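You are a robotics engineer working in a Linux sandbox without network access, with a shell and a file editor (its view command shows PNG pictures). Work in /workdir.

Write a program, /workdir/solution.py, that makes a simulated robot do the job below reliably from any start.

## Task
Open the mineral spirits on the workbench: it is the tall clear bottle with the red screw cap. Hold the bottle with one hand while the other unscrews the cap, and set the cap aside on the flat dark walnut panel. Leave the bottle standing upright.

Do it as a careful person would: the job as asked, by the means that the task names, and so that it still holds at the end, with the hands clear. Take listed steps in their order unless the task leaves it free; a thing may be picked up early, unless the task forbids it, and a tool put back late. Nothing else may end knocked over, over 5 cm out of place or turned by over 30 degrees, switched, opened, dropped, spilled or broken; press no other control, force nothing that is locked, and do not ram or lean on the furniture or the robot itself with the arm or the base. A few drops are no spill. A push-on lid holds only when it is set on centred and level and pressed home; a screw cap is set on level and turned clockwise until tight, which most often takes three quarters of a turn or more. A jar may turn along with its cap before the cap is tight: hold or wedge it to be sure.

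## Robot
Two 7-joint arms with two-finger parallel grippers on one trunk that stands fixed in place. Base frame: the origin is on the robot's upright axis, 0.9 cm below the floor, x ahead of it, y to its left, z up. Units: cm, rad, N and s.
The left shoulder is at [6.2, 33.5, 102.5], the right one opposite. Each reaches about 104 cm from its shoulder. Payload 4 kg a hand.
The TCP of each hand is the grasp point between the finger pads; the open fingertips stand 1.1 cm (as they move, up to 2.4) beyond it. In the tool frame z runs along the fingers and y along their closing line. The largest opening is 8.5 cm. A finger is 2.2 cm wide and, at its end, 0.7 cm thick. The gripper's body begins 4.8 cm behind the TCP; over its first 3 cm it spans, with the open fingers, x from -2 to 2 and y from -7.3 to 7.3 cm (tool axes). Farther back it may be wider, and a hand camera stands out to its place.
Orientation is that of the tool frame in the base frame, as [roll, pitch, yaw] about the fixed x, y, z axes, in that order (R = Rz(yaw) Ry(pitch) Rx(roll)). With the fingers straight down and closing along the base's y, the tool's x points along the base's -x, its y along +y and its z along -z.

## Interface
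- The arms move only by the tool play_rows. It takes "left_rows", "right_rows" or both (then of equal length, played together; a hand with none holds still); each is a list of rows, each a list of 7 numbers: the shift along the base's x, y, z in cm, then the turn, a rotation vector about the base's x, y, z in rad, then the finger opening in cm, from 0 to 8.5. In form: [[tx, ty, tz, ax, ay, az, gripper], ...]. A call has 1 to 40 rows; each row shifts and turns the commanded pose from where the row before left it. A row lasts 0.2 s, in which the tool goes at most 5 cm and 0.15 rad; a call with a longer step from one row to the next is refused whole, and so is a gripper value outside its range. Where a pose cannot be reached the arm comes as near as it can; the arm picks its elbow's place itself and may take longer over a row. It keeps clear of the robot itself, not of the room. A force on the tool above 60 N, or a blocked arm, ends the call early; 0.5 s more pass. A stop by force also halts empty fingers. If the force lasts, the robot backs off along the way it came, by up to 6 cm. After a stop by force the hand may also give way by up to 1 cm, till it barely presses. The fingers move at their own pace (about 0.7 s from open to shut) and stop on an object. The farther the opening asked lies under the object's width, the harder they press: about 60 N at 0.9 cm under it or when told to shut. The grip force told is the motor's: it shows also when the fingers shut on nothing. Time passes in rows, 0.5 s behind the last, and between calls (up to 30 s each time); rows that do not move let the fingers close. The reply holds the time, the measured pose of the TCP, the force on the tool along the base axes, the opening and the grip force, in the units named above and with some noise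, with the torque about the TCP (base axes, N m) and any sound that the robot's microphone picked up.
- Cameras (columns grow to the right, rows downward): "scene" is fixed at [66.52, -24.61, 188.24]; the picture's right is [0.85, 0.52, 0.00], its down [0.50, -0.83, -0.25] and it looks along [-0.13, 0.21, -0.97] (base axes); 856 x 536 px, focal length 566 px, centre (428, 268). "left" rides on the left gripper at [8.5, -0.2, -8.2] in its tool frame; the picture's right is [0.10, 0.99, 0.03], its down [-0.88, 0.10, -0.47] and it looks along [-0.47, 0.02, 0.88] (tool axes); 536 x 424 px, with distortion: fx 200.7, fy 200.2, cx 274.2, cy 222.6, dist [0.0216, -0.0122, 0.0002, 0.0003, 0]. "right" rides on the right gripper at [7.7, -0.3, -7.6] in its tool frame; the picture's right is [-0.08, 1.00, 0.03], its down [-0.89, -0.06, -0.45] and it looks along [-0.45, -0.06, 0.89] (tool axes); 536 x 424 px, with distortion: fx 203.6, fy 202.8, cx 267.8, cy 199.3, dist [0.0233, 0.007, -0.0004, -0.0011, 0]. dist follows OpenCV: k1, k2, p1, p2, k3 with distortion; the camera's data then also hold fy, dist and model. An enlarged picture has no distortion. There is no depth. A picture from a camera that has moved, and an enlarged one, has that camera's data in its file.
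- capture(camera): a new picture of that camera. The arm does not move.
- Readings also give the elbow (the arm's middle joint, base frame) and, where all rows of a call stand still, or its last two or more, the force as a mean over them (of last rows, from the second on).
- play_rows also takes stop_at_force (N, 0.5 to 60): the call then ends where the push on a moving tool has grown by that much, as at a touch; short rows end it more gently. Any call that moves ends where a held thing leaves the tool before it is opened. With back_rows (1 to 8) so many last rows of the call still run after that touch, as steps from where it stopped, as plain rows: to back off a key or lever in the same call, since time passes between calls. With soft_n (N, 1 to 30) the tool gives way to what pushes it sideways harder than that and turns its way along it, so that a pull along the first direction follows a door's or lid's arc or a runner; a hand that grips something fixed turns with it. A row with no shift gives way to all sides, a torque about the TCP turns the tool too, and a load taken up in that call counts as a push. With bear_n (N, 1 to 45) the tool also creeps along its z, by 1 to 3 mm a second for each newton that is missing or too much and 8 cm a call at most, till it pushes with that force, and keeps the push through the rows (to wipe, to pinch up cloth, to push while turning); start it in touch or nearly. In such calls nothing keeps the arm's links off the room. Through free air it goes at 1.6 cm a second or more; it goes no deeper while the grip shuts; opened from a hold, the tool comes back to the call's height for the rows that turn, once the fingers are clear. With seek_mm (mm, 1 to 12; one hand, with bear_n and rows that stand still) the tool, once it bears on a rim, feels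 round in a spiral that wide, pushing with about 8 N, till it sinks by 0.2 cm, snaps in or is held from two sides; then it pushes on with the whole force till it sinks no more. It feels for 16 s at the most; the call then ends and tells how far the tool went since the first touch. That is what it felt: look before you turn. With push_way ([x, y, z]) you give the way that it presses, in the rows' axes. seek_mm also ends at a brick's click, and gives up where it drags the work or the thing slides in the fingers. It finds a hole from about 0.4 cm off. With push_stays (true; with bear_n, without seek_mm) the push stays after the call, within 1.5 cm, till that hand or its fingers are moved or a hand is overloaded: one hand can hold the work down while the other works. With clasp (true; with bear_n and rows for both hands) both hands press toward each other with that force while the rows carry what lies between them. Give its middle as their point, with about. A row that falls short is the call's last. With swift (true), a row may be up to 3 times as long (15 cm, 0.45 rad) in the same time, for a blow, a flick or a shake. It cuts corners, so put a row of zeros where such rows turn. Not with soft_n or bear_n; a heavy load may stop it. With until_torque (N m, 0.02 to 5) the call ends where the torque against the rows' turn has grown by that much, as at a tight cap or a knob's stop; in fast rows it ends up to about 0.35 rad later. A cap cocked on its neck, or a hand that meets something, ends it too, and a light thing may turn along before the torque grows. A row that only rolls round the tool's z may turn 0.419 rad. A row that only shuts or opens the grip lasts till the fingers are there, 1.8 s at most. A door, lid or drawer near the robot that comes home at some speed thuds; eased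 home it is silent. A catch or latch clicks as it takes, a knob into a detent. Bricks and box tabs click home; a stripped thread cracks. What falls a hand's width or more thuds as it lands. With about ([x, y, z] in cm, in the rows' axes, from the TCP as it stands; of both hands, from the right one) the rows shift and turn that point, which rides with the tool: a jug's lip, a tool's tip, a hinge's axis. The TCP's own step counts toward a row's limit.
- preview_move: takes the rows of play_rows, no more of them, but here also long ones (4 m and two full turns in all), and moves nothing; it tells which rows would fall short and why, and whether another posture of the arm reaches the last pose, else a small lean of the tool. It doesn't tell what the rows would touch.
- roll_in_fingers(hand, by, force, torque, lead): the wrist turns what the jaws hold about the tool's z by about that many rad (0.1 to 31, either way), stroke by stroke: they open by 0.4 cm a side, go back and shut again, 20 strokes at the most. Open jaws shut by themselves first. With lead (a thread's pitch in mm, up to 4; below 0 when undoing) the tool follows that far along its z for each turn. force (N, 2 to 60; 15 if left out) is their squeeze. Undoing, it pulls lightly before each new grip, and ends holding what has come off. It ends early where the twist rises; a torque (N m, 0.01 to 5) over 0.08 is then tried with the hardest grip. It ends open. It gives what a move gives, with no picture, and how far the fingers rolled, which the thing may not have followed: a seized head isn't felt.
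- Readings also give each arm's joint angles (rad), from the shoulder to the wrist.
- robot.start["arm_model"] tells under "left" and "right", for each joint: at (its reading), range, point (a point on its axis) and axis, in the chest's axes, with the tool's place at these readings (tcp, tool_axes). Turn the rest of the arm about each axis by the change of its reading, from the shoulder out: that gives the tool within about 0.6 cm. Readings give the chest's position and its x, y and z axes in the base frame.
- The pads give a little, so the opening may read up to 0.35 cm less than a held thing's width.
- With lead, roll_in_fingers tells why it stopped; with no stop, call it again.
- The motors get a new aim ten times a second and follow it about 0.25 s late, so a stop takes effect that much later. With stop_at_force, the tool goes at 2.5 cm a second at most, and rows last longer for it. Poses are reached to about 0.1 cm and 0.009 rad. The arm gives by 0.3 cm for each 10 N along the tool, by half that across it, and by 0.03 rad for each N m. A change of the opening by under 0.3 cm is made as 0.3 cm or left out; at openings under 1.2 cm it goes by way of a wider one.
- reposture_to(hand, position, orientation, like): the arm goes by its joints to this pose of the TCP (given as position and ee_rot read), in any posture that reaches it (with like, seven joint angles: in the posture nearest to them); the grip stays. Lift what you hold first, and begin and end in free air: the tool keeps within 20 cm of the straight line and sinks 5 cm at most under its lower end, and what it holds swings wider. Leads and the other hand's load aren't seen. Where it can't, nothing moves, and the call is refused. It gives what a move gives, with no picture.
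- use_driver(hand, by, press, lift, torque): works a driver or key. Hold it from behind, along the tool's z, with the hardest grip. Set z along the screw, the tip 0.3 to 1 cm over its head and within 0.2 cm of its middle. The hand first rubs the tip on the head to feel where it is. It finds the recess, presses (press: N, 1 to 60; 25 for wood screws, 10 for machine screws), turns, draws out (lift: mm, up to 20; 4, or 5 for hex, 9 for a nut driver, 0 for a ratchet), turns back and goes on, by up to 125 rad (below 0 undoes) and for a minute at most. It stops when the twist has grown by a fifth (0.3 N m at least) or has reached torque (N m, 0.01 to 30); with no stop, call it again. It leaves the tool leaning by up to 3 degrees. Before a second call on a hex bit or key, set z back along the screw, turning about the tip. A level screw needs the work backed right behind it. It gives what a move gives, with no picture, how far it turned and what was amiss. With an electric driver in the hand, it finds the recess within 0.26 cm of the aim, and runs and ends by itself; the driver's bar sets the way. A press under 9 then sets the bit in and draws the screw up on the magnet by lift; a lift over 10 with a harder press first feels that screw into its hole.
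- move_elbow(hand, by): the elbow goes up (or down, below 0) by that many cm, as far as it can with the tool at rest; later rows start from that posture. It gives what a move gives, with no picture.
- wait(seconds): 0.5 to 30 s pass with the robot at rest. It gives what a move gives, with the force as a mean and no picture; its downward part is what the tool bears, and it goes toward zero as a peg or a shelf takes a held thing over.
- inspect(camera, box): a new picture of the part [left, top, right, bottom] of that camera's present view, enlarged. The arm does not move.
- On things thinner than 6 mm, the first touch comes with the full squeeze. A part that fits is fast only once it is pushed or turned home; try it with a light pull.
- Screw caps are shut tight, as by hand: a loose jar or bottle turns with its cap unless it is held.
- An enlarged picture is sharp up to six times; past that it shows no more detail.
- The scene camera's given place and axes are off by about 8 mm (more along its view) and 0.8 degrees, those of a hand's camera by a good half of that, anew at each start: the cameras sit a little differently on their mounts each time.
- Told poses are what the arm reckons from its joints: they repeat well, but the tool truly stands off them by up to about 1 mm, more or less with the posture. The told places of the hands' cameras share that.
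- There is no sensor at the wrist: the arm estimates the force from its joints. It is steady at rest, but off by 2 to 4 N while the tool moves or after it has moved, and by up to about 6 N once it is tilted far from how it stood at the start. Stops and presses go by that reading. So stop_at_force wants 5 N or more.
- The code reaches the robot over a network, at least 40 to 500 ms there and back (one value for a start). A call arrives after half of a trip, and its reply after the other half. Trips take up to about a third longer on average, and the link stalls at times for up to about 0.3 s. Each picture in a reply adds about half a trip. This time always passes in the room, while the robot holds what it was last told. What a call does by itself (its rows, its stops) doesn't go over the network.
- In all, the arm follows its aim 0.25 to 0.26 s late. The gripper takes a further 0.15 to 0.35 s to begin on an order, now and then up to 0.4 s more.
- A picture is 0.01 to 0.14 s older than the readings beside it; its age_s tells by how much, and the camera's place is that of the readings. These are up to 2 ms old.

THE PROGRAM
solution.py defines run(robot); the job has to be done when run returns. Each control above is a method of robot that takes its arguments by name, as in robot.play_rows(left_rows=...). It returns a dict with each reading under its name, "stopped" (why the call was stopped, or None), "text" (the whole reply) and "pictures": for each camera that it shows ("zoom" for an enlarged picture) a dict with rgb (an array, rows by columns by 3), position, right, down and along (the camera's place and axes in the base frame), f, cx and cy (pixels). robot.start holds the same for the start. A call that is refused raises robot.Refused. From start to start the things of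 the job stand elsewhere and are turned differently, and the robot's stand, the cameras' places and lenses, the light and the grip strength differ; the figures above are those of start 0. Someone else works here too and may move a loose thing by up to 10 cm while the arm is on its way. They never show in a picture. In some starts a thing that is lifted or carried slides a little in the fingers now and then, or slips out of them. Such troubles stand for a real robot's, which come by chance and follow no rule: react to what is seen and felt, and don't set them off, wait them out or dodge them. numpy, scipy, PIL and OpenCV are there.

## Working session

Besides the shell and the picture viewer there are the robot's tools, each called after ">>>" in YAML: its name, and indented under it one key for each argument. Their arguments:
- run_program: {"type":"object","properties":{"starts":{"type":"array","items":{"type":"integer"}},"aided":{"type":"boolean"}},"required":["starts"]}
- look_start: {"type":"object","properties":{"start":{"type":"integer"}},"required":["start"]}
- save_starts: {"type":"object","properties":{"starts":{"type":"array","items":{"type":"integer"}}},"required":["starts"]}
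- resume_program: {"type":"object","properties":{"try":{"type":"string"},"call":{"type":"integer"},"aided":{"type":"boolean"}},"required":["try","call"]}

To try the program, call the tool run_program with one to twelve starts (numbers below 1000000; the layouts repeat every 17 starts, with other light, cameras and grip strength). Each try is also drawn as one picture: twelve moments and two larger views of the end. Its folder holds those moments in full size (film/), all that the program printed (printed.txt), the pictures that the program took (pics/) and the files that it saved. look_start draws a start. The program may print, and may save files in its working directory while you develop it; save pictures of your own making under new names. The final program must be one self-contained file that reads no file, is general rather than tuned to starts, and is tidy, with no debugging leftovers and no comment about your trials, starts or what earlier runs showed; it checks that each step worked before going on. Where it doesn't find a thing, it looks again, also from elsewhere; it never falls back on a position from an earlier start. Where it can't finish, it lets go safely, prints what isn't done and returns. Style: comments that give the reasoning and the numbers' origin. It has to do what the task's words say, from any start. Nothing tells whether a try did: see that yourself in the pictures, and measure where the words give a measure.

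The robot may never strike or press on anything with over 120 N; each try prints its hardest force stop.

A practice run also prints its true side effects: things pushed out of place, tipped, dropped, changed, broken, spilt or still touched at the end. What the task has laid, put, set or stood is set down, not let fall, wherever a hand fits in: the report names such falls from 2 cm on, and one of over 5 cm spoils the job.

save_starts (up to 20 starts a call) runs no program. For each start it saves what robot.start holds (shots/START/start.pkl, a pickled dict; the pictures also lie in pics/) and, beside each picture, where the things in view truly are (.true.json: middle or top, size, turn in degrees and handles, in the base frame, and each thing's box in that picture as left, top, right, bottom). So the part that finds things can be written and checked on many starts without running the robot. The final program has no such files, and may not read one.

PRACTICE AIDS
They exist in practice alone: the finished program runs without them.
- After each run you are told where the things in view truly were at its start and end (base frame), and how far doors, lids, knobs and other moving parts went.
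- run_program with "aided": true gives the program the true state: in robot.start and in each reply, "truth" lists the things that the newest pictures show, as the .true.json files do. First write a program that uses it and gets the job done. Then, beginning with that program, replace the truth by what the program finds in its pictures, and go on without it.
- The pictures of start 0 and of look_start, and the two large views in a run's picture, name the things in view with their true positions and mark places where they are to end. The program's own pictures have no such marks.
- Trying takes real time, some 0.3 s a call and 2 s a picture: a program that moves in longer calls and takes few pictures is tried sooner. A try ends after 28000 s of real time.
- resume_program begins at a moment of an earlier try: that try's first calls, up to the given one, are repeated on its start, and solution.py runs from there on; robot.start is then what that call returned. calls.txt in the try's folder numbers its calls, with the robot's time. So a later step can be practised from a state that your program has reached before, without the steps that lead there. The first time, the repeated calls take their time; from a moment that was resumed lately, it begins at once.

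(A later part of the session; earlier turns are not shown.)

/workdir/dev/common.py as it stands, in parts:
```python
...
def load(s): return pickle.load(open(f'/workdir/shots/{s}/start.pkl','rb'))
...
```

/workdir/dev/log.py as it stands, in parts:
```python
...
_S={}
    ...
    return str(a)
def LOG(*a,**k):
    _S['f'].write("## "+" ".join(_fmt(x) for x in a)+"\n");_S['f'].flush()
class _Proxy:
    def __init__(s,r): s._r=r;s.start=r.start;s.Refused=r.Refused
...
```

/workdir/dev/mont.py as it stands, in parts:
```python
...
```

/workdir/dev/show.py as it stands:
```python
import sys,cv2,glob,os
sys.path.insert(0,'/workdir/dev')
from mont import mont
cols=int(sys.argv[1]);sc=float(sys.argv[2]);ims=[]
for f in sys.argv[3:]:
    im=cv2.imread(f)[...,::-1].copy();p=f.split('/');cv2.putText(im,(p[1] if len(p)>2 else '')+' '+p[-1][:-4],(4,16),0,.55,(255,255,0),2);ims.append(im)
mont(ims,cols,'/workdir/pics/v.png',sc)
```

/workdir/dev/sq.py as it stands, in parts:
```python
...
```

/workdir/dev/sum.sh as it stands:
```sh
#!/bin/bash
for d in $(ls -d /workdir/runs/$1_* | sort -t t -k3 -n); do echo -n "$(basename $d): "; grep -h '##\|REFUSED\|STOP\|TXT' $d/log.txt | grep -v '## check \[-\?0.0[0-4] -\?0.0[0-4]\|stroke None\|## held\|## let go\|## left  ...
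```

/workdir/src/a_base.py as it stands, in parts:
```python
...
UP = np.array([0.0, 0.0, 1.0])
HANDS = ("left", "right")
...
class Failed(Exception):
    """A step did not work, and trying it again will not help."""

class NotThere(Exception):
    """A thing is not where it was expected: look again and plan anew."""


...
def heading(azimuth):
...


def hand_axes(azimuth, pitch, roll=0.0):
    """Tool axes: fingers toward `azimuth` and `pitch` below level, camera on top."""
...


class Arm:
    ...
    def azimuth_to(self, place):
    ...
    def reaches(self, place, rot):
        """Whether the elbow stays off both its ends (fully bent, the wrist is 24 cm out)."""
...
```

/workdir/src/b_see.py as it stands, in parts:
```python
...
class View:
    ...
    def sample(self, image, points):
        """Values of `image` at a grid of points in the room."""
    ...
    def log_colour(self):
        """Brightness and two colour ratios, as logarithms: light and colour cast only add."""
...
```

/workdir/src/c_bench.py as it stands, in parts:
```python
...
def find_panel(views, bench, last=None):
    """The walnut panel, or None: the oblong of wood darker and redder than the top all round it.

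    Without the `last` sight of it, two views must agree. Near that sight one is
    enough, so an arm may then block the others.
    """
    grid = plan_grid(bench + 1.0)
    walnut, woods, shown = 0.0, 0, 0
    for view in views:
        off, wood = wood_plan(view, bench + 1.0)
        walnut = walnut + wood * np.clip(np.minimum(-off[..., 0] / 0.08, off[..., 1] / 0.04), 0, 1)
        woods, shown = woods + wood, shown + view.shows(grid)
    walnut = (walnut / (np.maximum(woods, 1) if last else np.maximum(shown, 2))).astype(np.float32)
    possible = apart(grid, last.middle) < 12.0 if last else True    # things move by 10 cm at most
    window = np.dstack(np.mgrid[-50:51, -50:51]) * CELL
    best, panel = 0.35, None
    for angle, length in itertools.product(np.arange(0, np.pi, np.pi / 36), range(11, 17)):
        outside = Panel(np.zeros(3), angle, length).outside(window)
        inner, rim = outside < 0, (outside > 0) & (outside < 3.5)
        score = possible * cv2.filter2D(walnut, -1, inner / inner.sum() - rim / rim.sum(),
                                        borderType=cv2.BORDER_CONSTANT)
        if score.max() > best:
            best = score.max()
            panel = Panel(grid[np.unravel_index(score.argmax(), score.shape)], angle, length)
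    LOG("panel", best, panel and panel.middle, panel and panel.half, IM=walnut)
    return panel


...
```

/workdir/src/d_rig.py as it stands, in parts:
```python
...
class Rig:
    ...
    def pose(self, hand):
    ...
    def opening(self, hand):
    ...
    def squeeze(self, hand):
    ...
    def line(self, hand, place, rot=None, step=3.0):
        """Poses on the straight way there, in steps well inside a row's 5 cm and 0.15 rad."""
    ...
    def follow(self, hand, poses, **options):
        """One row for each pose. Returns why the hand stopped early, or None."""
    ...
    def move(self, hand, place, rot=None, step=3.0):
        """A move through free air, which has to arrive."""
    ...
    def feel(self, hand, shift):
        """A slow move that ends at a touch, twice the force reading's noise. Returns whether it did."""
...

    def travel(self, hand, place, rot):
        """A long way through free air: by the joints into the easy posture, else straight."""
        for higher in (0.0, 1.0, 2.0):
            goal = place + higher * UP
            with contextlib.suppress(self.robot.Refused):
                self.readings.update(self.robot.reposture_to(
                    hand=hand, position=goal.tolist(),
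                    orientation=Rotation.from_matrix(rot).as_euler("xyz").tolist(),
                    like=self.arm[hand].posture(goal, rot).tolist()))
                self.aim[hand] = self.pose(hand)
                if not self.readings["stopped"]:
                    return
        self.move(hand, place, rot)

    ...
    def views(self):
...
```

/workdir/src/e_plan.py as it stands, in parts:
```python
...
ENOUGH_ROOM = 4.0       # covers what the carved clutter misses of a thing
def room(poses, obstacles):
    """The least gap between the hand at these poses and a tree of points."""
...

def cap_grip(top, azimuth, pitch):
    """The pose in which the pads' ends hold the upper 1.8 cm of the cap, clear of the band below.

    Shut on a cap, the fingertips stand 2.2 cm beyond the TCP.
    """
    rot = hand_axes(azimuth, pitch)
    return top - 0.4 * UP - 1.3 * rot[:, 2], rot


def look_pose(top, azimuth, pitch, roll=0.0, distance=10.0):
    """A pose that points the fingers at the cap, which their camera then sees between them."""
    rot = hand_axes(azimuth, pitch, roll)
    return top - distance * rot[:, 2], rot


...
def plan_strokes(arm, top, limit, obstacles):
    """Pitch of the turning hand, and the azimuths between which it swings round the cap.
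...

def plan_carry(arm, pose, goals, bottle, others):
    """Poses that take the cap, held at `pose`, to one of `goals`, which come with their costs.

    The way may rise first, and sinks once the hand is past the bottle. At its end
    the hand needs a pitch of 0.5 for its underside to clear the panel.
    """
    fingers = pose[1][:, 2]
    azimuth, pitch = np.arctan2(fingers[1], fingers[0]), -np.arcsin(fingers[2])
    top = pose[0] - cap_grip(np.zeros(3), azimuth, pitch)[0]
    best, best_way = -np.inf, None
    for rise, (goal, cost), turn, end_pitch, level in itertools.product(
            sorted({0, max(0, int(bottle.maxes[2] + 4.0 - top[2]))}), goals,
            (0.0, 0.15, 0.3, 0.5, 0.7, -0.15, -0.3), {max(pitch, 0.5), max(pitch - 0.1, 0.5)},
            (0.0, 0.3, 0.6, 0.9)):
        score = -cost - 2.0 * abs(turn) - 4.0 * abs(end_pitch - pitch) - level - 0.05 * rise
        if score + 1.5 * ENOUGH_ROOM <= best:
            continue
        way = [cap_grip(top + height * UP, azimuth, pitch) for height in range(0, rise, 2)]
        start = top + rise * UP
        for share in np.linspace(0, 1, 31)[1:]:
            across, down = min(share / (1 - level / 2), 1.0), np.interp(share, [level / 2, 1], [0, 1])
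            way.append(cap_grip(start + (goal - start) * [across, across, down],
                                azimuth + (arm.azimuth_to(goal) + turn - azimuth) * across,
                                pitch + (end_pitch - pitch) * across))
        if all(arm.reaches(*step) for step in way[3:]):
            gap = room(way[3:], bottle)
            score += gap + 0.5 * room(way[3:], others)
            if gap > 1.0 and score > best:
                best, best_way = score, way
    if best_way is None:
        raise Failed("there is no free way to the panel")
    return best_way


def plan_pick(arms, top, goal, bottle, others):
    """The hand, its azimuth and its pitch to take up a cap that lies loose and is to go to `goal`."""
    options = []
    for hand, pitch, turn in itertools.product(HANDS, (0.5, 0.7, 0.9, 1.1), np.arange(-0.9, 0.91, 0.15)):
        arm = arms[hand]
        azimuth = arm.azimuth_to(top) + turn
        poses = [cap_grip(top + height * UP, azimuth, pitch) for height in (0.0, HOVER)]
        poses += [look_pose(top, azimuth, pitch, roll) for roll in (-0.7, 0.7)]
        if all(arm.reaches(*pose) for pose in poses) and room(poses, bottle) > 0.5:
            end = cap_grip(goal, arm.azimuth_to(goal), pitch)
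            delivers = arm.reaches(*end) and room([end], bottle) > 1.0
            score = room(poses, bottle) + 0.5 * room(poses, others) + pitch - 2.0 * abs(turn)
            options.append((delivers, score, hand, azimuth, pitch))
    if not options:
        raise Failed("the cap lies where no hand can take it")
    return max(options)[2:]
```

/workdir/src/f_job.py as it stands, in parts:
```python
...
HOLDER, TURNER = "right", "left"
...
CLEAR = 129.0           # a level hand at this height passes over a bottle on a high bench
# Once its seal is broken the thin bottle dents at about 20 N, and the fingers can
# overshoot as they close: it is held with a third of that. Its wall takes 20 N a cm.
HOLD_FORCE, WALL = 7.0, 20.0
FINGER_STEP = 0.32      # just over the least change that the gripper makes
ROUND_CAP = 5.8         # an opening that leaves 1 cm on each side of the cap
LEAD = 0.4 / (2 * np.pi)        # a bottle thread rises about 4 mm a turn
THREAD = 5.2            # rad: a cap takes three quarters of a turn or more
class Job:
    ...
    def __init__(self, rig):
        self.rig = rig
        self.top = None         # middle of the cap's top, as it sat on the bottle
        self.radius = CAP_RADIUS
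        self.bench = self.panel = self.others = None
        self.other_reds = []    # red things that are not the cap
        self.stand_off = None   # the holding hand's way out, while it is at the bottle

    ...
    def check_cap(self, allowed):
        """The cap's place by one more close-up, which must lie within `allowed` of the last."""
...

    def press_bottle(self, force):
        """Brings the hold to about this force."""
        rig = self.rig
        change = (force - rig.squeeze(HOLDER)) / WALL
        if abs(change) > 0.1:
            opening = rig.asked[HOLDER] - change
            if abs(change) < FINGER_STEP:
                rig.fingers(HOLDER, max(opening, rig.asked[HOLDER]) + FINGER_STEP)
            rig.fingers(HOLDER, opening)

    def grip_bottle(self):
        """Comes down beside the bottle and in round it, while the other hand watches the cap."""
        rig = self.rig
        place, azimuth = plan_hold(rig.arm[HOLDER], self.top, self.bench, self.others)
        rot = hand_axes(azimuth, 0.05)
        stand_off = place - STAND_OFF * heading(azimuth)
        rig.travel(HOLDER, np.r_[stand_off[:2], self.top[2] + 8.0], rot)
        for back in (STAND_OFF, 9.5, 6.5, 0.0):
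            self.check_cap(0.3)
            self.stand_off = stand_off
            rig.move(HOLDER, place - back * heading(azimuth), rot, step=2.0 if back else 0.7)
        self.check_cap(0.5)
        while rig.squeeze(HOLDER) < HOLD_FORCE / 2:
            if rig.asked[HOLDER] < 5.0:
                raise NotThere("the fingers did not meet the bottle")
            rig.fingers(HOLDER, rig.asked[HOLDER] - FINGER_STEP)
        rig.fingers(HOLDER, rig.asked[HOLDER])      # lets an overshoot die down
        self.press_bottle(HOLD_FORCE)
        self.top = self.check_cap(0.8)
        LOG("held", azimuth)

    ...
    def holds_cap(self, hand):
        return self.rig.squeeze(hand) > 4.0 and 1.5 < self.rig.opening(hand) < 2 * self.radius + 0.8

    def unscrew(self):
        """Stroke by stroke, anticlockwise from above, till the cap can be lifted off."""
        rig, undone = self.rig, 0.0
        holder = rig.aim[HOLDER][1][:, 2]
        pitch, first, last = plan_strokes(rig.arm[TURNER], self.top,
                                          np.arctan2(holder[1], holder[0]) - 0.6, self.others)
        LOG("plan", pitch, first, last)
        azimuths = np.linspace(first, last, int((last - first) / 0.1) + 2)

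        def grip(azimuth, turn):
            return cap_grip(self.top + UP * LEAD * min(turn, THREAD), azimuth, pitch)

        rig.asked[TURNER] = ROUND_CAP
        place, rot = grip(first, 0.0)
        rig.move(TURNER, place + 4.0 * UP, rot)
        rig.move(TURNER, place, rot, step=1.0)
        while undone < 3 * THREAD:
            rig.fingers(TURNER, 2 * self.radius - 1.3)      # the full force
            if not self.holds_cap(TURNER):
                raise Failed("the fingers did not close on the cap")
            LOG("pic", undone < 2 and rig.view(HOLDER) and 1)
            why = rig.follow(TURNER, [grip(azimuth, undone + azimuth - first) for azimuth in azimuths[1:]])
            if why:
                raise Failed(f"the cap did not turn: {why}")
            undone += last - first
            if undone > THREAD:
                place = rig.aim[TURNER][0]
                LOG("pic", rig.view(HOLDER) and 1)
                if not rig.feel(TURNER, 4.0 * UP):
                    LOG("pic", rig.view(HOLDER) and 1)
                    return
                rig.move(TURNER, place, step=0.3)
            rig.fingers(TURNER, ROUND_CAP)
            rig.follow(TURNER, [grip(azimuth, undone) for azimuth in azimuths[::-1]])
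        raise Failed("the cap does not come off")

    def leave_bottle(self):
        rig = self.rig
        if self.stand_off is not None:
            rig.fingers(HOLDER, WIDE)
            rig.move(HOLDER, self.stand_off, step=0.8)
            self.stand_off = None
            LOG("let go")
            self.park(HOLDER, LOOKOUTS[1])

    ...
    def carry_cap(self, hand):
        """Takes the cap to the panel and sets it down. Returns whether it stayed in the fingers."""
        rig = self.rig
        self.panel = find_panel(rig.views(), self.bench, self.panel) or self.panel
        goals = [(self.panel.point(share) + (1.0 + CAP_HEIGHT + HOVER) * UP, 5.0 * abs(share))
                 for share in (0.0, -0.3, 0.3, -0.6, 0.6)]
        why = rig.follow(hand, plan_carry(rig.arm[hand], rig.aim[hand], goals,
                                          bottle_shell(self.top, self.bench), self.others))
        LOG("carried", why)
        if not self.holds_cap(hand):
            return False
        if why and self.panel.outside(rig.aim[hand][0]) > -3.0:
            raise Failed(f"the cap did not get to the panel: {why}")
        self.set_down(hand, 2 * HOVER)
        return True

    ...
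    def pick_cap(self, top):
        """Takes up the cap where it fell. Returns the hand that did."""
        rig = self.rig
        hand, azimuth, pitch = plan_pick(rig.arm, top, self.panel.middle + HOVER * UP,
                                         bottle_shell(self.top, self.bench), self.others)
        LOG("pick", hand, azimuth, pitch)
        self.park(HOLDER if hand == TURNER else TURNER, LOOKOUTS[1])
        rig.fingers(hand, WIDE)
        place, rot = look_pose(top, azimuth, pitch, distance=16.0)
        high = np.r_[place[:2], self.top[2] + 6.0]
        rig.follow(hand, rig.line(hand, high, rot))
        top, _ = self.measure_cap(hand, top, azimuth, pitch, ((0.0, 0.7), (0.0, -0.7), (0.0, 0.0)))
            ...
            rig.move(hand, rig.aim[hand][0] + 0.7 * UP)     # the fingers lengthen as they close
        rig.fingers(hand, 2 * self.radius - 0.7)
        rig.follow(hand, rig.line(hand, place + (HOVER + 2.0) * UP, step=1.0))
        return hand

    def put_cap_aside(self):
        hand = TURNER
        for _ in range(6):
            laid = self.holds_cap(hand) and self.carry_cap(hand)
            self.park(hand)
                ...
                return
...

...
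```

```bash
cd /workdir && dev/sum.sh 031 | sed 's/pic [A-Za-z0-9]*;//g'; python3 dev/sq.py 031; grep -A14 "## let go" runs/031_start105/log.txt | cut -c1-330 | grep -v capt;  grep -A75 "## let go" runs/031_start118/log.txt | grep -v "capt\|insp" | sed -E 's/q\[[^]]*\]//; s/min\[[^]]*\] y-?[0-9]+ t[0-9]+//' | cut -c1-230
```

```text
031_start1: 1 2.8 play left TXT left hand out of reach, approached as far as the arm can: row 6 (row 6: joint 6, 7 at its end (1 is at the sho;3 14.2 play right TXT right hand out of reach, approached as far as the arm can: row 6 (row 6: joint 6 at its end (1 is at the sho;panel 0.61 [68.50 -31.50 94.93] [15.00 8.10];survey [67.11 -1.69 119.93] 93.93 [];fit [67.73 -2.05 119.93] [0.63 -0.36 -0.12] 1.76 0.03;check [0.02 0.11 0.00] 0.01;plan 0.60 -0.96 -0.06;panel 0.76 [69.00 -31.50 94.93] [15.00 8.10];touch 98.44;touch 98.44;loose [[68.17 -30.91 98.76]];panel 0.61 [68.00 -31.00 94.93] [16.00 8.64];edge -8.48;Done: the bottle is open and its cap lies on the walnut panel.

031_start105: 1 1.0 play left TXT left hand out of reach, approached as far as the arm can: row 1 (row 1: joint 6 at its end (1 is at the should;3 10.0 play right TXT right hand out of reach, approached as far as the arm can: row 1 (row 1: joint 6 at its end (1 is at the sho;panel 0.63 [78.00 -30.50 92.42] [15.00 8.10];survey [90.75 5.52 116.42] 91.42 [];fit [90.18 5.54 116.40] [-0.22 -0.05 0.02] 1.69 0.02;check [0.04 0.07 0.00] 0.01;plan 0.50 -0.76 0.14;40 80.3 play left STOP stopped in row 5 (right hand): the held thing left the tool; the commanded pose is now the measured one;panel 0.70 [79.00 -30.50 92.42] [14.00 7.56];78 165.5 play left TXT heard: thud, thud;carried stopped in row 11 (left hand): the held thing left the tool; the commanded pose is now the measured one;loose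 [[107.92 -21.30 93.49]];panel 0.64 [78.00 -30.50 92.42] [15.00 8.10];edge 21.69;The cap is not set down on the panel yet: taking it up again.
Stopped, as the cap lies where no hand can take it. Not done: set the cap on the panel

031_start106: 1 2.0 play left TXT left hand out of reach, approached as far as the arm can: row 4 (row 4: joint 6 at its end (1 is at the should;3 10.7 play right TXT right hand out of reach, approached as far as the arm can: row 3 (row 3: joint 6 at its end (1 is at the sho;panel 0.67 [72.50 -14.00 87.29] [13.00 7.02];survey [61.62 3.60 106.79] 86.29 [];fit [61.86 3.42 106.39] [0.19 -0.19 -0.44] 1.62 0.02;check [0.02 -0.05 0.00] 0.01;check [0.05 -0.03 0.00] 0.01;plan 0.60 -0.94 -0.04;panel 0.68 [72.00 -13.50 87.29] [12.00 6.48];touch 87.70;touch 87.71;loose [[71.52 -12.94 88.51]];panel 0.66 [72.00 -13.50 87.29] [13.00 7.02];edge -6.29;Done: the bottle is open and its cap lies on the walnut panel.

031_start114: 1 1.1 play left TXT left hand out of reach, approached as far as the arm can: row 1 (row 1: joint 6 at its end (1 is at the should;3 9.7 play right TXT right hand out of reach, approached as far as the arm can: row 1 (row 1: joint 6 at its end (1 is at the shou;panel 0.62 [75.50 -25.50 92.68] [14.00 7.56];survey [68.53 -2.23 115.68] 91.68 [];fit [69.19 -2.13 115.83] [0.73 0.06 0.19] 1.66 0.02;plan 0.60 -0.96 -0.06;panel 0.79 [76.00 -25.50 92.68] [14.00 7.56];touch 95.43;touch 95.43;loose [[75.54 -25.52 95.24]];panel 0.67 [75.50 -25.50 92.68] [15.00 8.10];edge -8.06;Done: the bottle is open and its cap lies on the walnut panel.

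031_start117: 1 1.3 play left TXT left hand out of reach, approached as far as the arm can: row 1 (row 1: joint 6 at its end (1 is at the should;3 9.7 play right TXT right hand out of reach, approached as far as the arm can: row 1 (row 1: joint 6 at its end (1 is at the shou;panel 0.65 [75.00 -23.50 91.11] [16.00 8.64];survey [71.48 7.31 116.11] 90.11 [];fit [71.12 7.16 116.20] [-0.36 -0.15 0.11] 1.66 0.03;check [0.06 0.05 0.00] 0.01;plan 0.60 -0.83 0.07;panel 0.69 [74.00 -23.00 91.11] [16.00 8.64];touch 95.75;touch 95.75;loose [[74.61 -23.49 94.53]];panel 0.66 [74.00 -23.50 91.11] [16.00 8.64];edge -8.42;Done: the bottle is open and its cap lies on the walnut panel.

031_start118: 1 2.5 play left TXT left hand out of reach, approached as far as the arm can: row 6 (row 6: joint 6 at its end (1 is at the should;3 15.4 play right TXT right hand out of reach, approached as far as the arm can: row 6 (row 6: joint 6 at its end (1 is at the sho;panel 0.66 [75.00 -25.00 93.41] [16.00 8.64];survey [88.93 1.31 117.41] 92.41 [];fit [89.03 1.29 117.78] [0.13 -0.06 0.34] 1.70 0.02;38 73.8 play right STOP stopped in row 1 (right hand): the held thing left the tool; the commanded pose is now the measured one;39 74.5 play right STOP stopped in row 1 (right hand): the held thing left the tool; the commanded pose is now the measured one;check [0.02 0.10 0.00] 0.01;plan 0.45 -0.81 0.09;panel 0.68 [74.50 -25.50 93.41] [16.00 8.64];78 154.1 play left TXT heard: thud;carried stopped in row 30 (left hand): the held thing left the tool; the commanded pose is now the measured one;loose [[82.64 -29.82 96.18]];panel 0.66 [74.00 -24.50 93.41] [16.00 8.64];edge -6.06;pick right 0.04 1.10;fit [82.45 -30.04 96.09] [-0.08 -0.34 -0.33] 1.78 0.01;panel 0.52 [68.00 -21.00 93.41] [11.00 5.94];touch 96.93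;touch 96.93;loose [[68.11 -21.10 96.49]];panel 0.65 [74.50 -25.00 93.41] [16.00 8.64];edge -7.16;The cap is not set down on the panel yet: taking it up again.
Done: the bottle is open and its cap lies on the walnut panel.

1_start1 rel 0 7.60/4(1.5) 7.60/3(0.8) 7.44/4(1.3) || 7.44/5 7.44/4 7.44/5 7.44/4 8.52/0
start105 rel 0 7.56/1(1.7) 7.28/4(1.7) 7.28/3(1.1) 7.12/12(1.6) || 7.20/4 7.20/5 7.20/4 7.20/5 7.20/4 7.20/5 8.48/0
start106 rel 0 6.97/2(1.4) 6.76/6(1.3) 6.76/5(0.8) || 6.76/6 6.76/5 6.76/6 6.76/5 6.76/6 6.76/5 8.53/0
start114 rel 0 7.56/2(1.5) 7.32/5(1.5) 7.32/4(1.1) 7.32/5(1.3) || 7.32/5 7.32/4 7.32/5 7.32/4 7.29/5 7.29/4 7.29/5 7.32/5 7.29/4 7.29/5 7.29/4
start117 rel 0 7.24/7(1.0) 7.24/7(0.8) || 7.24/7 7.20/7 7.20/6 7.20/7 7.20/8 7.20/7 7.20/6 8.52/0
start118 rel 64 7.59/3(1.4) 7.19/10(1.3) 7.23/10(1.0) 7.49/2(1.8) 7.49/3(0.7) || 7.49/3 7.49/2 7.49/3 7.49/2 7.49/3 7.49/2 8.51/0
## let go
73 154.2 play right n9 p[81.59 -4.16 128.90] q[-0.4 1.1 -1.6 1.1 0.7 0.3 0.4] |l F[0 2 0] Tz-0.15 o3.52/28 |r F[1 -2 0] Tz0.55 o8.48/0 min[90.2 5.6 103.5] y-85 t0 lid[90.1 5.6 119.6] y-136 t0
74 159.8 repo right n0 p[47.99 -41.99 133.98] q[-0.6 -0.1 0.1 1.4 -0.7 1.4 1.0] |l F[0 3 0] Tz-0.46 o3.52/28 |r F[1 -2 -1] Tz0.15 o8.48/0 min[90.2 5.6 103.5] y-85 t0 lid[90.1 5.6 119.6] y-136 t0
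## panel 0.70 [79.00 -30.50 92.42] [14.00 7.56]
78 165.5 play left n30 p[83.43 -12.20 119.86] q[0.7 0.9 0.4 0.5 0.0 0.7 -0.4] |l F[1 2 1] Tz-0.14 o2.12/0 |r F[0 -2 0] Tz0.12 o8.48/0 min[90.2 5.6 103.5] y-85 t0 lid[106.9 -20.5 93.0] y-57 t151 STOP stopped in row 11 (left hand): the held thing left the tool; the commanded pose is now the measured one TXT heard: thud, thud
## carried stopped in row 11 (left hand): the held thing left the tool; the commanded pose is now the measured one
79 167.3 play left n4 p[78.30 -10.72 128.99] q[0.7 0.8 0.4 0.5 0.1 0.9 -0.3] |l F[0 3 -1] Tz-0.23 o2.12/0 |r F[1 -2 0] Tz0.11 o8.48/0 min[90.2 5.6 103.5] y-85 t0
80 170.8 repo left n0 p[49.93 24.03 136.02] q[0.1 -0.2 0.1 1.4 -0.2 1.1 0.3] |l F[0 1 1] Tz0.12 o2.12/0 |r F[2 -2 1] Tz0.14 o8.48/0 min[90.2 5.6 103.5] y-85 t0
81 173.9 repo right n0 p[50.01 -23.98 136.01] q[0.1 -0.2 0.0 1.4 -0.3 1.1 0.3] |l F[-1 2 2] Tz0.06 o2.12/0 |r F[0 -4 1] Tz0.31 o8.48/0 min[90.2 5.6 103.5] y-85 t0
## let go
73 140.1 play right n9 p[80.05 -8.02 129.04]  |l F[-2 0 0] Tz-0.05 o3.56/48 |r F[-1 3 -2] Tz-0.42 o8.51/0  lid[88.9 1.4 121.3] y106 t0
74 145.9 repo right n0 p[48.04 -41.98 134.03]  |l F[-1 1 0] Tz-0.22 o3.56/48 |r F[-1 0 -1] Tz-0.06 o8.51/0  lid[89.0 1.4 121.2] y106 t0
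## panel 0.68 [74.50 -25.50 93.41] [16.00 8.64]
78 154.1 play left n30 p[73.65 -24.75 102.67]  |l F[-1 2 0] Tz-0.03 o2.15/0 |r F[-1 1 -1] Tz-0.09 o8.51/0  lid[82.5 -30.2 95.1] y58 t177 STOP stopped in row 30 (left hand): the held thing left the tool; the commanded pose is now t
## carried stopped in row 30 (left hand): the held thing left the tool; the commanded pose is now the measured one
79 156.8 play left n9 p[70.94 -22.52 129.02]  |l F[-1 1 1] Tz0.08 o2.15/0 |r F[0 1 -2] Tz-0.01 o8.51/0  lid[82.4 -30.1 95.0] y58 t180
80 160.0 repo left n0 p[49.94 24.04 136.00]  |l F[0 0 1] Tz0.01 o2.15/0 |r F[-2 2 1] Tz0.00 o8.51/0 
81 162.9 repo right n0 p[49.97 -23.94 136.01]  |l F[0 1 1] Tz0.02 o2.15/0 |r F[0 1 -1] Tz-0.02 o8.51/0 
## loose [[82.64 -29.82 96.18]]
## panel 0.66 [74.00 -24.50 93.41] [16.00 8.64]
## edge -6.06
## pick right 0.04 1.10
85 167.5 repo left n0 p[48.00 42.02 133.97]  |l F[-1 1 0] Tz0.06 o2.15/0 |r F[-1 1 -2] Tz-0.07 o8.51/0 
86 168.5 play right n1 p[49.99 -23.99 135.97]  |l F[-1 1 0] Tz0.06 o2.15/0 |r F[-1 1 -2] Tz-0.07 o8.51/0 
87 171.9 play right n10 p[75.28 -30.19 123.72]  |l F[-1 0 0] Tz0.10 o2.15/0 |r F[-1 2 0] Tz-0.09 o8.51/0  lid[82.4 -30.1 95.0] y58 t180
88 173.9 play right n5 p[75.34 -30.19 110.45]  |l F[-1 0 0] Tz0.04 o2.15/0 |r F[-1 0 0] Tz-0.03 o8.51/0  lid[82.4 -30.1 95.0] y58 t180
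92 177.2 play right n7 p[78.00 -29.98 105.26]  |l F[-2 0 0] Tz0.01 o2.15/0 |r F[-1 -1 0] Tz0.26 o8.51/0  lid[82.4 -30.1 95.0] y58 t180
94 180.8 play right n13 p[77.98 -29.97 105.35]  |l F[-2 0 0] Tz0.00 o2.15/0 |r F[-1 0 0] Tz0.13 o8.51/0  lid[82.4 -30.1 95.0] y58 t180
96 183.3 play right n7 p[77.96 -29.92 105.31]  |l F[-1 0 -1] Tz0.09 o2.15/0 |r F[0 -1 1] Tz0.12 o8.51/0  lid[82.4 -30.1 95.0] y58 t180
## fit [82.45 -30.04 96.09] [-0.08 -0.34 -0.33] 1.78 0.01
98 185.0 play right n3 p[81.88 -30.22 99.91]  |l F[-1 0 -1] Tz0.10 o2.15/0 |r F[0 0 1] Tz0.07 o5.84/0  lid[82.4 -30.1 95.0] y58 t180
99 188.3 play right n13 p[81.90 -30.17 96.86]  |l F[-1 0 -1] Tz0.08 o2.15/0 |r F[-1 2 2] Tz-0.01 o5.84/0  lid[82.4 -30.1 95.0] y58 t180
100 190.4 play right n1 p[81.89 -30.17 96.87]  |l F[-1 0 -1] Tz0.08 o2.15/0 |r F[-1 2 2] Tz0.00 o3.56/47  lid[82.4 -30.2 95.0] y57 t180
101 192.7 play right n8 p[81.83 -30.14 103.98]  |l F[-1 0 -1] Tz0.09 o2.15/0 |r F[-1 1 -1] Tz-0.06 o3.56/47  lid[82.3 -30.1 102.1] y57 t180
## panel 0.52 [68.00 -21.00 93.41] [11.00 5.94]
105 201.0 play right n30 p[67.42 -21.19 102.43]  |l F[-1 0 -1] Tz0.02 o2.15/0 |r F[0 2 1] Tz0.04 o3.56/47  lid[67.9 -21.2 100.5] y66 t180
## carried None
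106 207.1 play right n40 p[67.49 -21.19 96.93]  |l F[-1 0 -1] Tz-0.05 o2.15/0 |r F[-1 0 1] Tz0.18 o3.56/47  lid[68.0 -21.1 95.0] y66 t180 STOP stopped in row 27 (right hand): the force on the tool changed by as much as was asked; 
## touch 96.93
107 208.7 play right n19 p[67.51 -21.18 96.93]  |l F[-1 0 0] Tz-0.04 o2.15/0 |r F[0 0 2] Tz0.06 o3.56/47  lid[68.0 -21.1 95.0] y66 t180 STOP stopped in row 4 (right hand): the force on the tool changed by as much as was asked; the
## touch 96.93
108 210.3 play right n1 p[67.51 -21.18 96.93]  |l F[-1 1 0] Tz-0.06 o2.15/0 |r F[0 0 1] Tz0.06 o6.57/0  lid[68.0 -21.1 95.0] y66 t180
109 211.8 play right n4 p[67.33 -21.12 102.40]  |l F[0 1 0] Tz-0.08 o2.15/0 |r F[-1 0 1] Tz0.05 o6.57/0  lid[68.0 -21.1 95.0] y66 t180
110 214.3 play right n9 p[67.32 -21.08 129.05]  |l F[0 1 0] Tz-0.04 o2.15/0 |r F[-2 2 0] Tz-0.12 o6.57/0  lid[68.0 -21.1 95.0] y66 t180
111 217.9 repo right n0 p[49.97 -23.99 136.02]  |l F[0 1 0] Tz-0.11 o2.15/0 |r F[-2 2 0] Tz-0.16 o6.57/0 
112 220.7 repo left n0 p[50.03 23.94 135.99]  |l F[0 1 0] Tz-0.08 o2.15/0 |r F[0 2 0] Tz-0.16 o6.57/0 
## loose [[68.11 -21.10 96.49]]
## panel 0.65 [74.50 -25.00 93.41] [16.00 8.64]
## edge -7.16
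```

View /workdir/runs/031_start105/film.png

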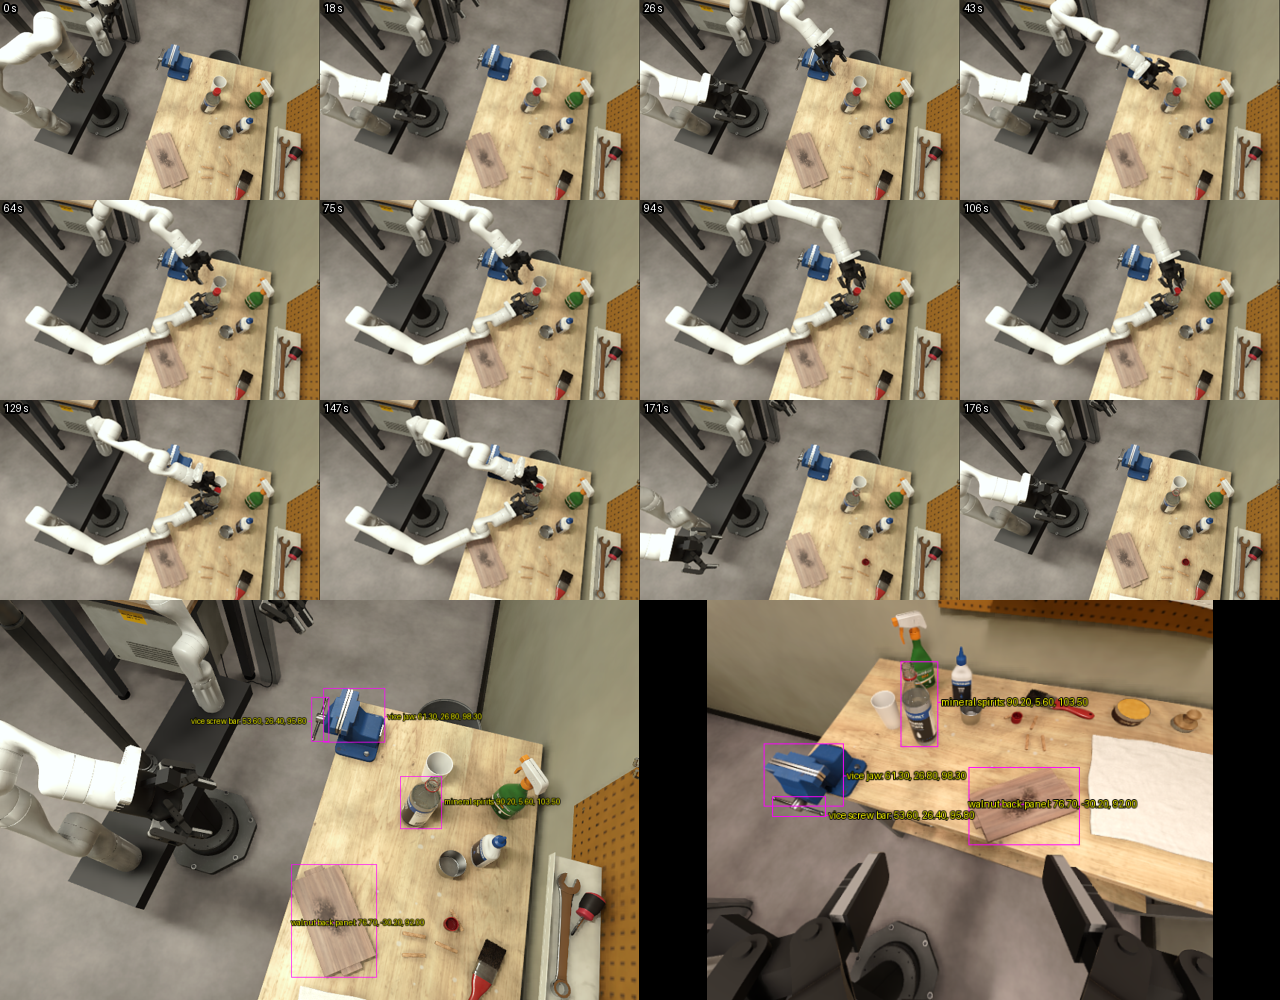

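```bash
cd /workdir && ls runs/031_start1/pics | grep right.png | tr '\n' ' '; F=""; for s in 1 105 106 114 117 118; do F="$F $(ls runs/031_start$s/pics/*right.png | sed -n '4p;5p')"; done; python3 dev/show.py 4 0.6 $F; grep -B3 -A4 "^38 " runs/031_start118/log.txt | sed -E 's/q\[[^]]*\]//' | cut -c1-200
```

```text
000_right.png 008_right.png 012_right.png 051_right.png 057_right.png 064_right.png 082_right.png 084_right.png 092_right.png 105_right.png 35 69.6 play right n1 p[89.01 1.30 103.80]  |l F[0 0 1] Tz0.08 o8.51/0 |r F[-2 1 1] Tz-0.42 o7.19/10 min[89.1 1.4 104.6] y94 t0 lid[89.1 1.5 116.7] y158 t0
36 70.6 play right n1 p[89.01 1.30 103.80]  |l F[0 0 0] Tz0.07 o8.51/0 |r F[-2 1 0] Tz-0.41 o7.23/10 min[89.1 1.4 104.6] y94 t0 lid[89.1 1.4 116.7] y158 t0
37 72.0 play right n1 p[88.99 1.31 103.74]  |l F[0 0 1] Tz0.09 o8.51/0 |r F[-2 3 0] Tz-0.61 o7.72/0 min[89.0 1.4 104.6] y94 t0 lid[89.0 1.4 116.6] y158 t0
38 73.8 play right n1 p[89.06 1.36 103.75]  |l F[0 0 0] Tz0.06 o8.51/0 |r F[-1 2 -1] Tz-0.24 o7.49/2 min[89.1 1.4 104.6] y93 t0 lid[89.1 1.4 116.6] y157 t0 STOP stopped in row 1 (right hand): the held
39 74.5 play right n1 p[89.06 1.36 103.75]  |l F[0 0 0] Tz0.09 o8.51/0 |r F[0 3 -1] Tz-0.27 o7.49/3 min[89.1 1.4 104.6] y93 t0 lid[89.1 1.4 116.6] y157 t0 STOP stopped in row 1 (right hand): the held 
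40 0.0 insp left min[89.1 1.4 104.6] y93 t0 lid[89.1 1.4 116.6] y157 t0
## check [0.02 0.10 0.00] 0.01
## held 0.80
```

View /workdir/pics/v.png

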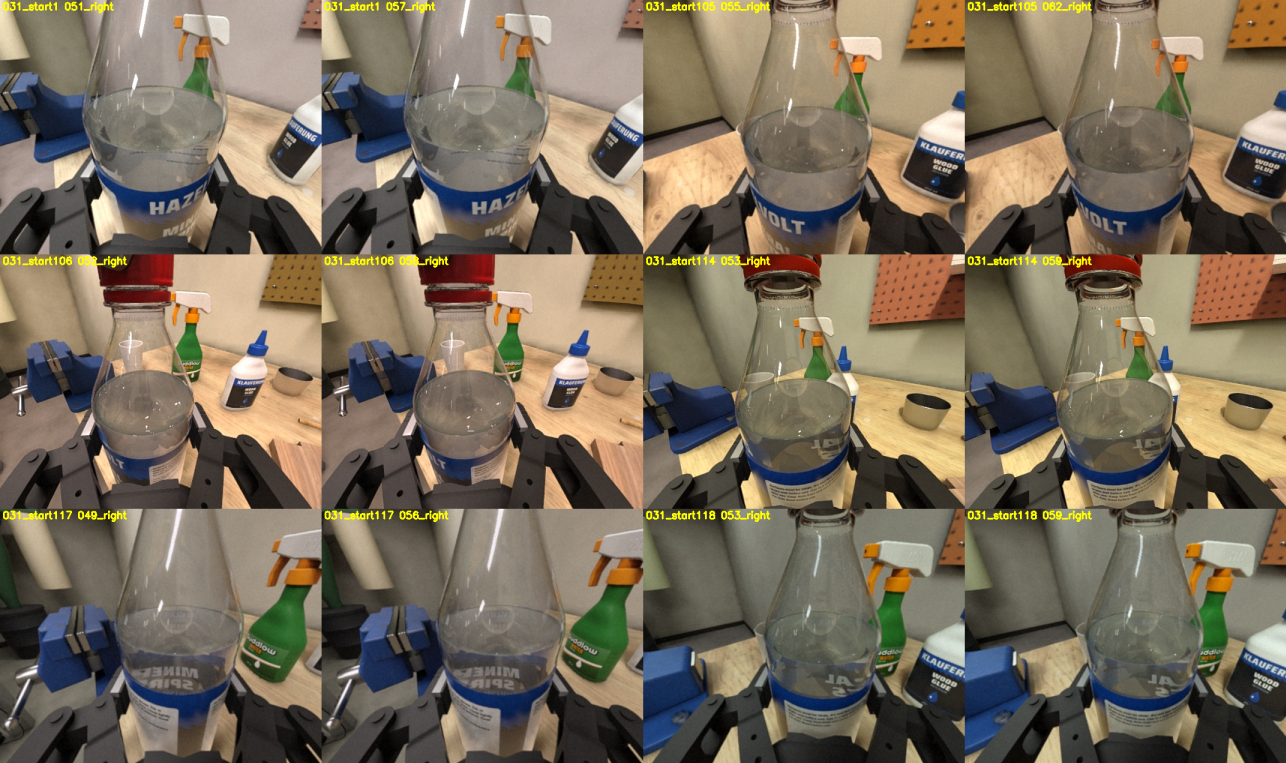

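```bash
cd /workdir && python3 - <<'E'
def edit(p,*pairs):
    s=open(p).read()
    for a,b in pairs:
        assert s.count(a)==1,(p,a,s.count(a))
        s=s.replace(a,b)
    open(p,'w').write(s)
def between(p,a,b,new):
    s=open(p).read();i=s.index(a);j=s.index(b,i);open(p,'w').write(s[:i]+new+s[j:])
open('dev/ed.py','w').write('''def edit(p,*pairs):
    p='/workdir/src/'+p;s=open(p).read()
    for a,b in pairs:
        assert s.count(a)==1,(p,a,s.count(a))
        s=s.replace(a,b)
    open(p,'w').write(s)
def between(p,a,b,new):
    p='/workdir/src/'+p;s=open(p).read();i=s.index(a);j=s.index(b,i) if b else len(s);open(p,'w').write(s[:i]+new+s[j:])
''')
between('src/e_plan.py','def cap_grip','def look_pose','''def cap_grip(top, azimuth, pitch):
    """The pose in which the pads' ends hold the upper 1.8 cm of the cap, clear of what is below.

    Shut on a cap, the pads' lowest corners stand 2.2 cm beyond the TCP and 1.1 cm under it.
    """
    rot = hand_axes(azimuth, pitch)
    return top + 0.3 * heading(azimuth) - 1.8 * UP - rot @ [-1.1, 0.0, 2.2], rot


''')
between('src/e_plan.py','def plan_carry','def plan_pick','''def plan_carry(arm, pose, goals, bottle, others):
    """Poses that take the hand from `pose` to one of `goals`, which come with their costs.

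    The way may rise first, and sinks once the hand is past the bottle. At its end
    the hand has a pitch of 0.5 or more, so that its underside clears the panel.
    """
    place, fingers = pose[0], pose[1][:, 2]
    azimuth, pitch = np.arctan2(fingers[1], fingers[0]), -np.arcsin(fingers[2])
    best, best_way = -np.inf, None
    for rise, (goal, cost), turn, end_pitch, level in itertools.product(
            sorted({0, max(0, int(bottle.maxes[2] + 4.0 - place[2]))}), goals,
            (0.0, 0.15, 0.3, 0.5, 0.7, -0.15, -0.3), {max(pitch, 0.5), max(pitch - 0.1, 0.5)},
            (0.0, 0.3, 0.6, 0.9)):
        score = -cost - 2.0 * abs(turn) - 4.0 * abs(end_pitch - pitch) - level - 0.05 * rise
        if score + 1.5 * ENOUGH_ROOM <= best:
            continue
        way = [(place + height * UP, pose[1]) for height in range(0, rise, 2)]
        start = place + rise * UP
        for share in np.linspace(0, 1, 31)[1:]:
            across, down = min(share / (1 - level / 2), 1.0), np.interp(share, [level / 2, 1], [0, 1])
            way.append((start + (goal - start) * [across, across, down],
                        hand_axes(azimuth + (arm.azimuth_to(goal) + turn - azimuth) * across,
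                                  pitch + (end_pitch - pitch) * across)))
        if all(arm.reaches(*step) for step in way[3:]):     # where it starts is given
            gap = room(way[3:], bottle)
            score += gap + 0.5 * room(way[3:], others)
            if gap > 1.0 and score > best:
                best, best_way = score, way
    if best_way is None:
        raise Failed("there is no free way to the panel")
    return best_way


''')
edit('src/c_bench.py',("""    for angle, length in itertools.product(np.arange(0, np.pi, np.pi / 36), range(11, 17)):""",
"""    for angle, length in itertools.product(np.arange(0, np.pi, np.pi / 36),
                                           [last.half[0]] if last else range(11, 17)):"""))
edit('src/d_rig.py',('''    def travel(''','''    def wait(self, seconds):
        self.readings.update(self.robot.wait(seconds=seconds))

    def travel('''))
s=open('src/b_see.py').read()
s=s.rstrip('\n')+'''


def alike(before, after):
    """Whether two strips of the bottle's wall, in 1 mm pixels, show the same print within 5 mm."""
    match = cv2.matchTemplate(after, before[5:-5, 5:-5], cv2.TM_CCOEFF_NORMED).max()
    LOG("alike", match)
    return match > 0.7

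'''
open('src/b_see.py','w').write(s)
p='src/f_job.py'
between(p,'# Once its seal','FINGER_STEP =','''# Once its seal is broken the thin bottle dents at about 20 N, and the fingers can
# overshoot as they close. One step of them adds up to 8 N, so they stop at 5.
HOLD_FORCE = 5.0
''')
between(p,'    def press_bottle','    def grip_bottle','''    def squeeze_bottle(self, force):
        """Closes the holding hand step by step, till it presses with at least this force."""
        rig = self.rig
        while rig.squeeze(HOLDER) < force:
            if rig.asked[HOLDER] < 5.0:
                raise NotThere("the fingers did not meet the bottle")
            rig.fingers(HOLDER, rig.asked[HOLDER] - FINGER_STEP)
            rig.wait(1.0)       # the force takes a moment to settle

    def bottle_wall(self):
        """The label between the holding fingers, unrolled, without the bands that run all round."""
        place, rot = self.rig.pose(HOLDER)
        radius = self.rig.opening(HOLDER) / 2
        angle, height = np.meshgrid(np.arange(-3, 3, 0.1) / radius, np.arange(-3.5, 3, 0.1))
        wall = place + np.dstack([height, radius * np.sin(angle), -radius * np.cos(angle)]) @ rot.T
        view = self.rig.view(HOLDER)
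        strip = view.sample(view.log_colour()[..., 0], wall)
        LOG("wall", IM=view.sample(view.rgb, wall))
        return strip - strip.mean(1, keepdims=True)

''')
between(p,'        while rig.squeeze(HOLDER) < HOLD_FORCE / 2','        self.top = self.check_cap(0.8)','        self.squeeze_bottle(HOLD_FORCE)\n')
between(p,'    def unscrew','    def leave_bottle','''    def unscrew(self):
        """Stroke by stroke, anticlockwise from above, till the cap can be lifted off."""
        rig, undone, force = self.rig, 0.0, 0.6 * HOLD_FORCE
        holder = rig.aim[HOLDER][1][:, 2]
        pitch, first, last = plan_strokes(rig.arm[TURNER], self.top,
                                          np.arctan2(holder[1], holder[0]) - 0.6, self.others)
        LOG("plan", pitch, first, last)
        turns = np.linspace(0.0, last - first, int((last - first) / 0.1) + 2)

        def grip(turn, risen):
            return cap_grip(self.top + UP * LEAD * min(risen, THREAD), first + turn, pitch)

        rig.asked[TURNER] = ROUND_CAP
        place, rot = grip(0.0, 0.0)
        rig.move(TURNER, place + 4.0 * UP, rot)
        for _ in range(int(3 * THREAD / turns[-1])):
            rig.move(TURNER, *grip(0.0, undone), step=1.0)
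            self.squeeze_bottle(force)
            rig.fingers(TURNER, 2 * self.radius - 1.3)      # the full force
            if not self.holds_cap(TURNER):
                raise Failed("the fingers did not close on the cap")
            self.width, wall = rig.opening(TURNER), self.bottle_wall()
            why = rig.follow(TURNER, [grip(turn, undone + turn) for turn in turns[1:]])
            if why:
                raise Failed(f"the cap did not turn: {why}")
            if alike(wall, self.bottle_wall()):
                undone += turns[-1]
            else:
                print("The bottle turned with its cap: holding it harder.")
                force = min(rig.squeeze(HOLDER) + 3.0, 3 * HOLD_FORCE)
            rig.fingers(TURNER, ROUND_CAP)
            if undone > THREAD and self.lift_cap(hand_axes((first + last) / 2, pitch)):
                return
        raise Failed("the cap does not come off")

    def pinch_cap(self, hand):
        """Half the full force: enough for a few grams, and it doesn't shoot a sliding cap away."""
        self.rig.fingers(hand, self.width - 0.4)

    def lift_cap(self, rot):
        """Takes the cap deep between the pads and lifts it, unless the bottle comes along."""
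        rig = self.rig
        place = self.top + UP * LEAD * THREAD
        rig.move(TURNER, place, rot, step=0.5)
        self.pinch_cap(TURNER)
        wall = self.bottle_wall()
        if self.holds_cap(TURNER) and not rig.feel(TURNER, 4.0 * UP) and alike(wall, self.bottle_wall()):
            return True
        rig.move(TURNER, place, step=0.3)
        rig.fingers(TURNER, ROUND_CAP)
        return False

''')
edit(p,("        self.panel = find_panel(rig.views(), self.bench, self.panel) or self.panel\n        goals","        goals"),
("        hand = TURNER\n        for _ in range(6):","        hand = TURNER\n        self.panel = find_panel(self.rig.views(), self.bench, self.panel) or self.panel\n        for _ in range(6):"),
("        rig.fingers(hand, 2 * self.radius - 0.7)\n","        self.pinch_cap(hand)\n"),
("        self.bench = self.panel","        self.width = None       # the opening of fingers shut on the cap\n        self.bench = self.panel"),
("squeeze(hand) > 4.0","squeeze(hand) > 3.0"))
edit('src/a_base.py',("class NotThere(Exception)","class NotThere(Failed)"))
E
python3 - <<'E'
s=open('/workdir/dev/log.py').read()
s=s.replace("def LOG(*a,**k):\n","def LOG(*a,**k):\n    if a[0]=='wall': cv2.imwrite(f\"wall{_S['n']:03d}.png\",k['IM'][::-1,:,::-1]);return\n")
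open('/workdir/dev/log.py','w').write(s)
E
cat > dev/p_flat.py <<'E'

def run(robot):
    _S['f']=open('log.txt','w');_S['n']=0
    import pickle
    st=pickle.load(open('/workdir/shots/3/start.pkl','rb')) if False else None
    r=robot.wait(seconds=.5)
    class R(Rig):
        def __init__(s):
            s.robot=_Proxy(robot);s.readings=dict(r);s.aim={h:s.pose(h) for h in HANDS};s.asked={h:3.5 for h in HANDS}
    rig=R();h='right'
    rig.move(h,np.array([92,-52,112.]),hand_axes(-.2,.5))
    for p in (.5,.42,.36,.3,.24):
        rig.move(h,*cap_grip(np.array([98,-52,98.]),-.2,p))
        t=rig.feel(h,-8*UP);pl,rot=rig.pose(h)
        print(p,t,'corner z',round((pl+rot@[-1.1,0,2.2])[2],2),np.round(rig.readings['right_torque'],1))
    for x in (106,107,108,108.5,109,109.5,110,110.5):
        pl,rot=cap_grip(np.array([x,-21.3,99.]),.12,.36)
        w=rig.follow(h,rig.line(h,pl,rot));q,R2=rig.pose(h)
        print(x,w,np.round(q-pl,2),round(np.linalg.norm(q-R2[:,2]*30.95-[6.2,-33.5,102.5]),2),np.round(rig.readings['right_joint angles'],2))
E
dev/build.sh dev/p_flat.py; tail -3 runs/031_start105/calls.txt
```

```text
82 174.3 s capture
83 175.1 s capture
84 175.7 s capture
```

>>> resume_program:
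  try: "031_start105"
  call: 4
  aided: true

```text
start 105: the program ran to its end; ended at 73 s after 20 calls; force stops 0; side effects: none; picture: runs/032_start105/film.png
truly, at the start (base frame, cm): mineral spirits middle [90.2, 5.6, 103.5], turned -86.0 degrees; walnut back panel middle [76.7, -30.2, 92.0], turned -139.0 degrees; vice screw bar middle [53.6, 26.4, 95.8], turned to -0.0 degrees (shut 0.0, open 200.0); vice jaw middle [61.3, 26.8, 98.3], slid to -0.0 (shut 0.0, open 8.2)
truly, at the end (base frame, cm): mineral spirits middle [90.2, 5.6, 103.5], turned -86.0 degrees; walnut back panel middle [76.7, -30.2, 92.0], turned -139.0 degrees; dowel pin middle [108.2, -19.8, 91.5], turned 43.0 degrees; dowel pin middle [107.4, -27.2, 91.5], turned 85.0 degrees; dowel pin middle [98.7, -27.1, 91.5], turned 99.0 degrees; dowel pin middle [99.8, -31.9, 91.5], turned 108.0 degrees; paint brush middle [117.2, -33.2, 91.9], turned 78.0 degrees; dowel tin middle [103.2, -6.0, 93.5], turned 42.0 degrees; glue bottle middle [110.7, 0.0, 100.2], turned -76.0 degrees; large combination wrench middle [119.4, -21.0, 123.2], turned 92.0 degrees; stubby screwdriver middle [122.3, -16.8, 124.3], turned -110.0 degrees; lid middle [90.2, 5.6, 115.2], turned -86.0 degrees; left workbench drawer middle [81.6, -2.0, 78.6], slid to 0.0 (shut 0.0, open 39.5); water spray bottle middle [113.7, 17.8, 102.6], turned -45.0 degrees; vice jaw middle [61.3, 26.8, 98.3], slid to -0.0 (shut 0.0, open 8.2); vice screw bar middle [53.6, 26.4, 95.8], turned to -0.0 degrees (shut 0.0, open 200.0)
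truly, parts that move: vice screw bar turns from 0 (shut) to 200 (open) degrees: -0 at the start, -0 to -0 on the way, -0 at the end; vice jaw slides from 0 (shut) to 82 (open) mm: -0 at the start, -0 to -0 on the way, -0 at the end; right workbench drawer slides from 0 (shut) to 395 (open) mm: 0 at the start, 0 to 0 on the way, 0 at the end; left workbench drawer slides from 0 (shut) to 395 (open) mm: 0 at the start, 0 to 0 on the way, 0 at the end
0.5 True corner z 91.42 [0.  0.2 0.2]
0.42 True corner z 91.39 [0.  0.4 0.2]
0.36 True corner z 91.47 [0.2 0.6 0.4]
0.3 True corner z 92.18 [0.1 0.5 0.4]
0.24 True corner z 92.9 [-0.   0.3  0.3]
106 None [ 0.01 -0.11 -0.08] 70.43 [ 0.14  1.23  0.11  0.58 -0.47  0.13  0.37]
107 None [-0.01 -0.03 -0.05] 71.41 [ 0.14  1.27  0.18  0.47 -0.47  0.19  0.32]
108 None [ 0.03  0.04 -0.08] 72.42 [ 0.14  1.34  0.26  0.33 -0.47  0.27  0.23]
108.5 None [ 0.04 -0.06 -0.17] 72.93 [ 0.14  1.38  0.3   0.22 -0.45  0.33  0.17]
109 None [-0.02  0.    0.1 ] 73.36 [ 0.12  1.45  0.38  0.04 -0.42  0.43  0.04]
109.5 out of reach [-0.51  0.   -0.1 ] 73.37 [ 0.12  1.45  0.38  0.04 -0.42  0.43  0.04]
110 out of reach [-1.01  0.   -0.09] 73.38 [ 0.12  1.45  0.38  0.04 -0.42  0.43  0.04]
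110.5 out of reach [-1.51  0.   -0.09] 73.38 [ 0.12  1.45  0.38  0.04 -0.42  0.43  0.04]
```

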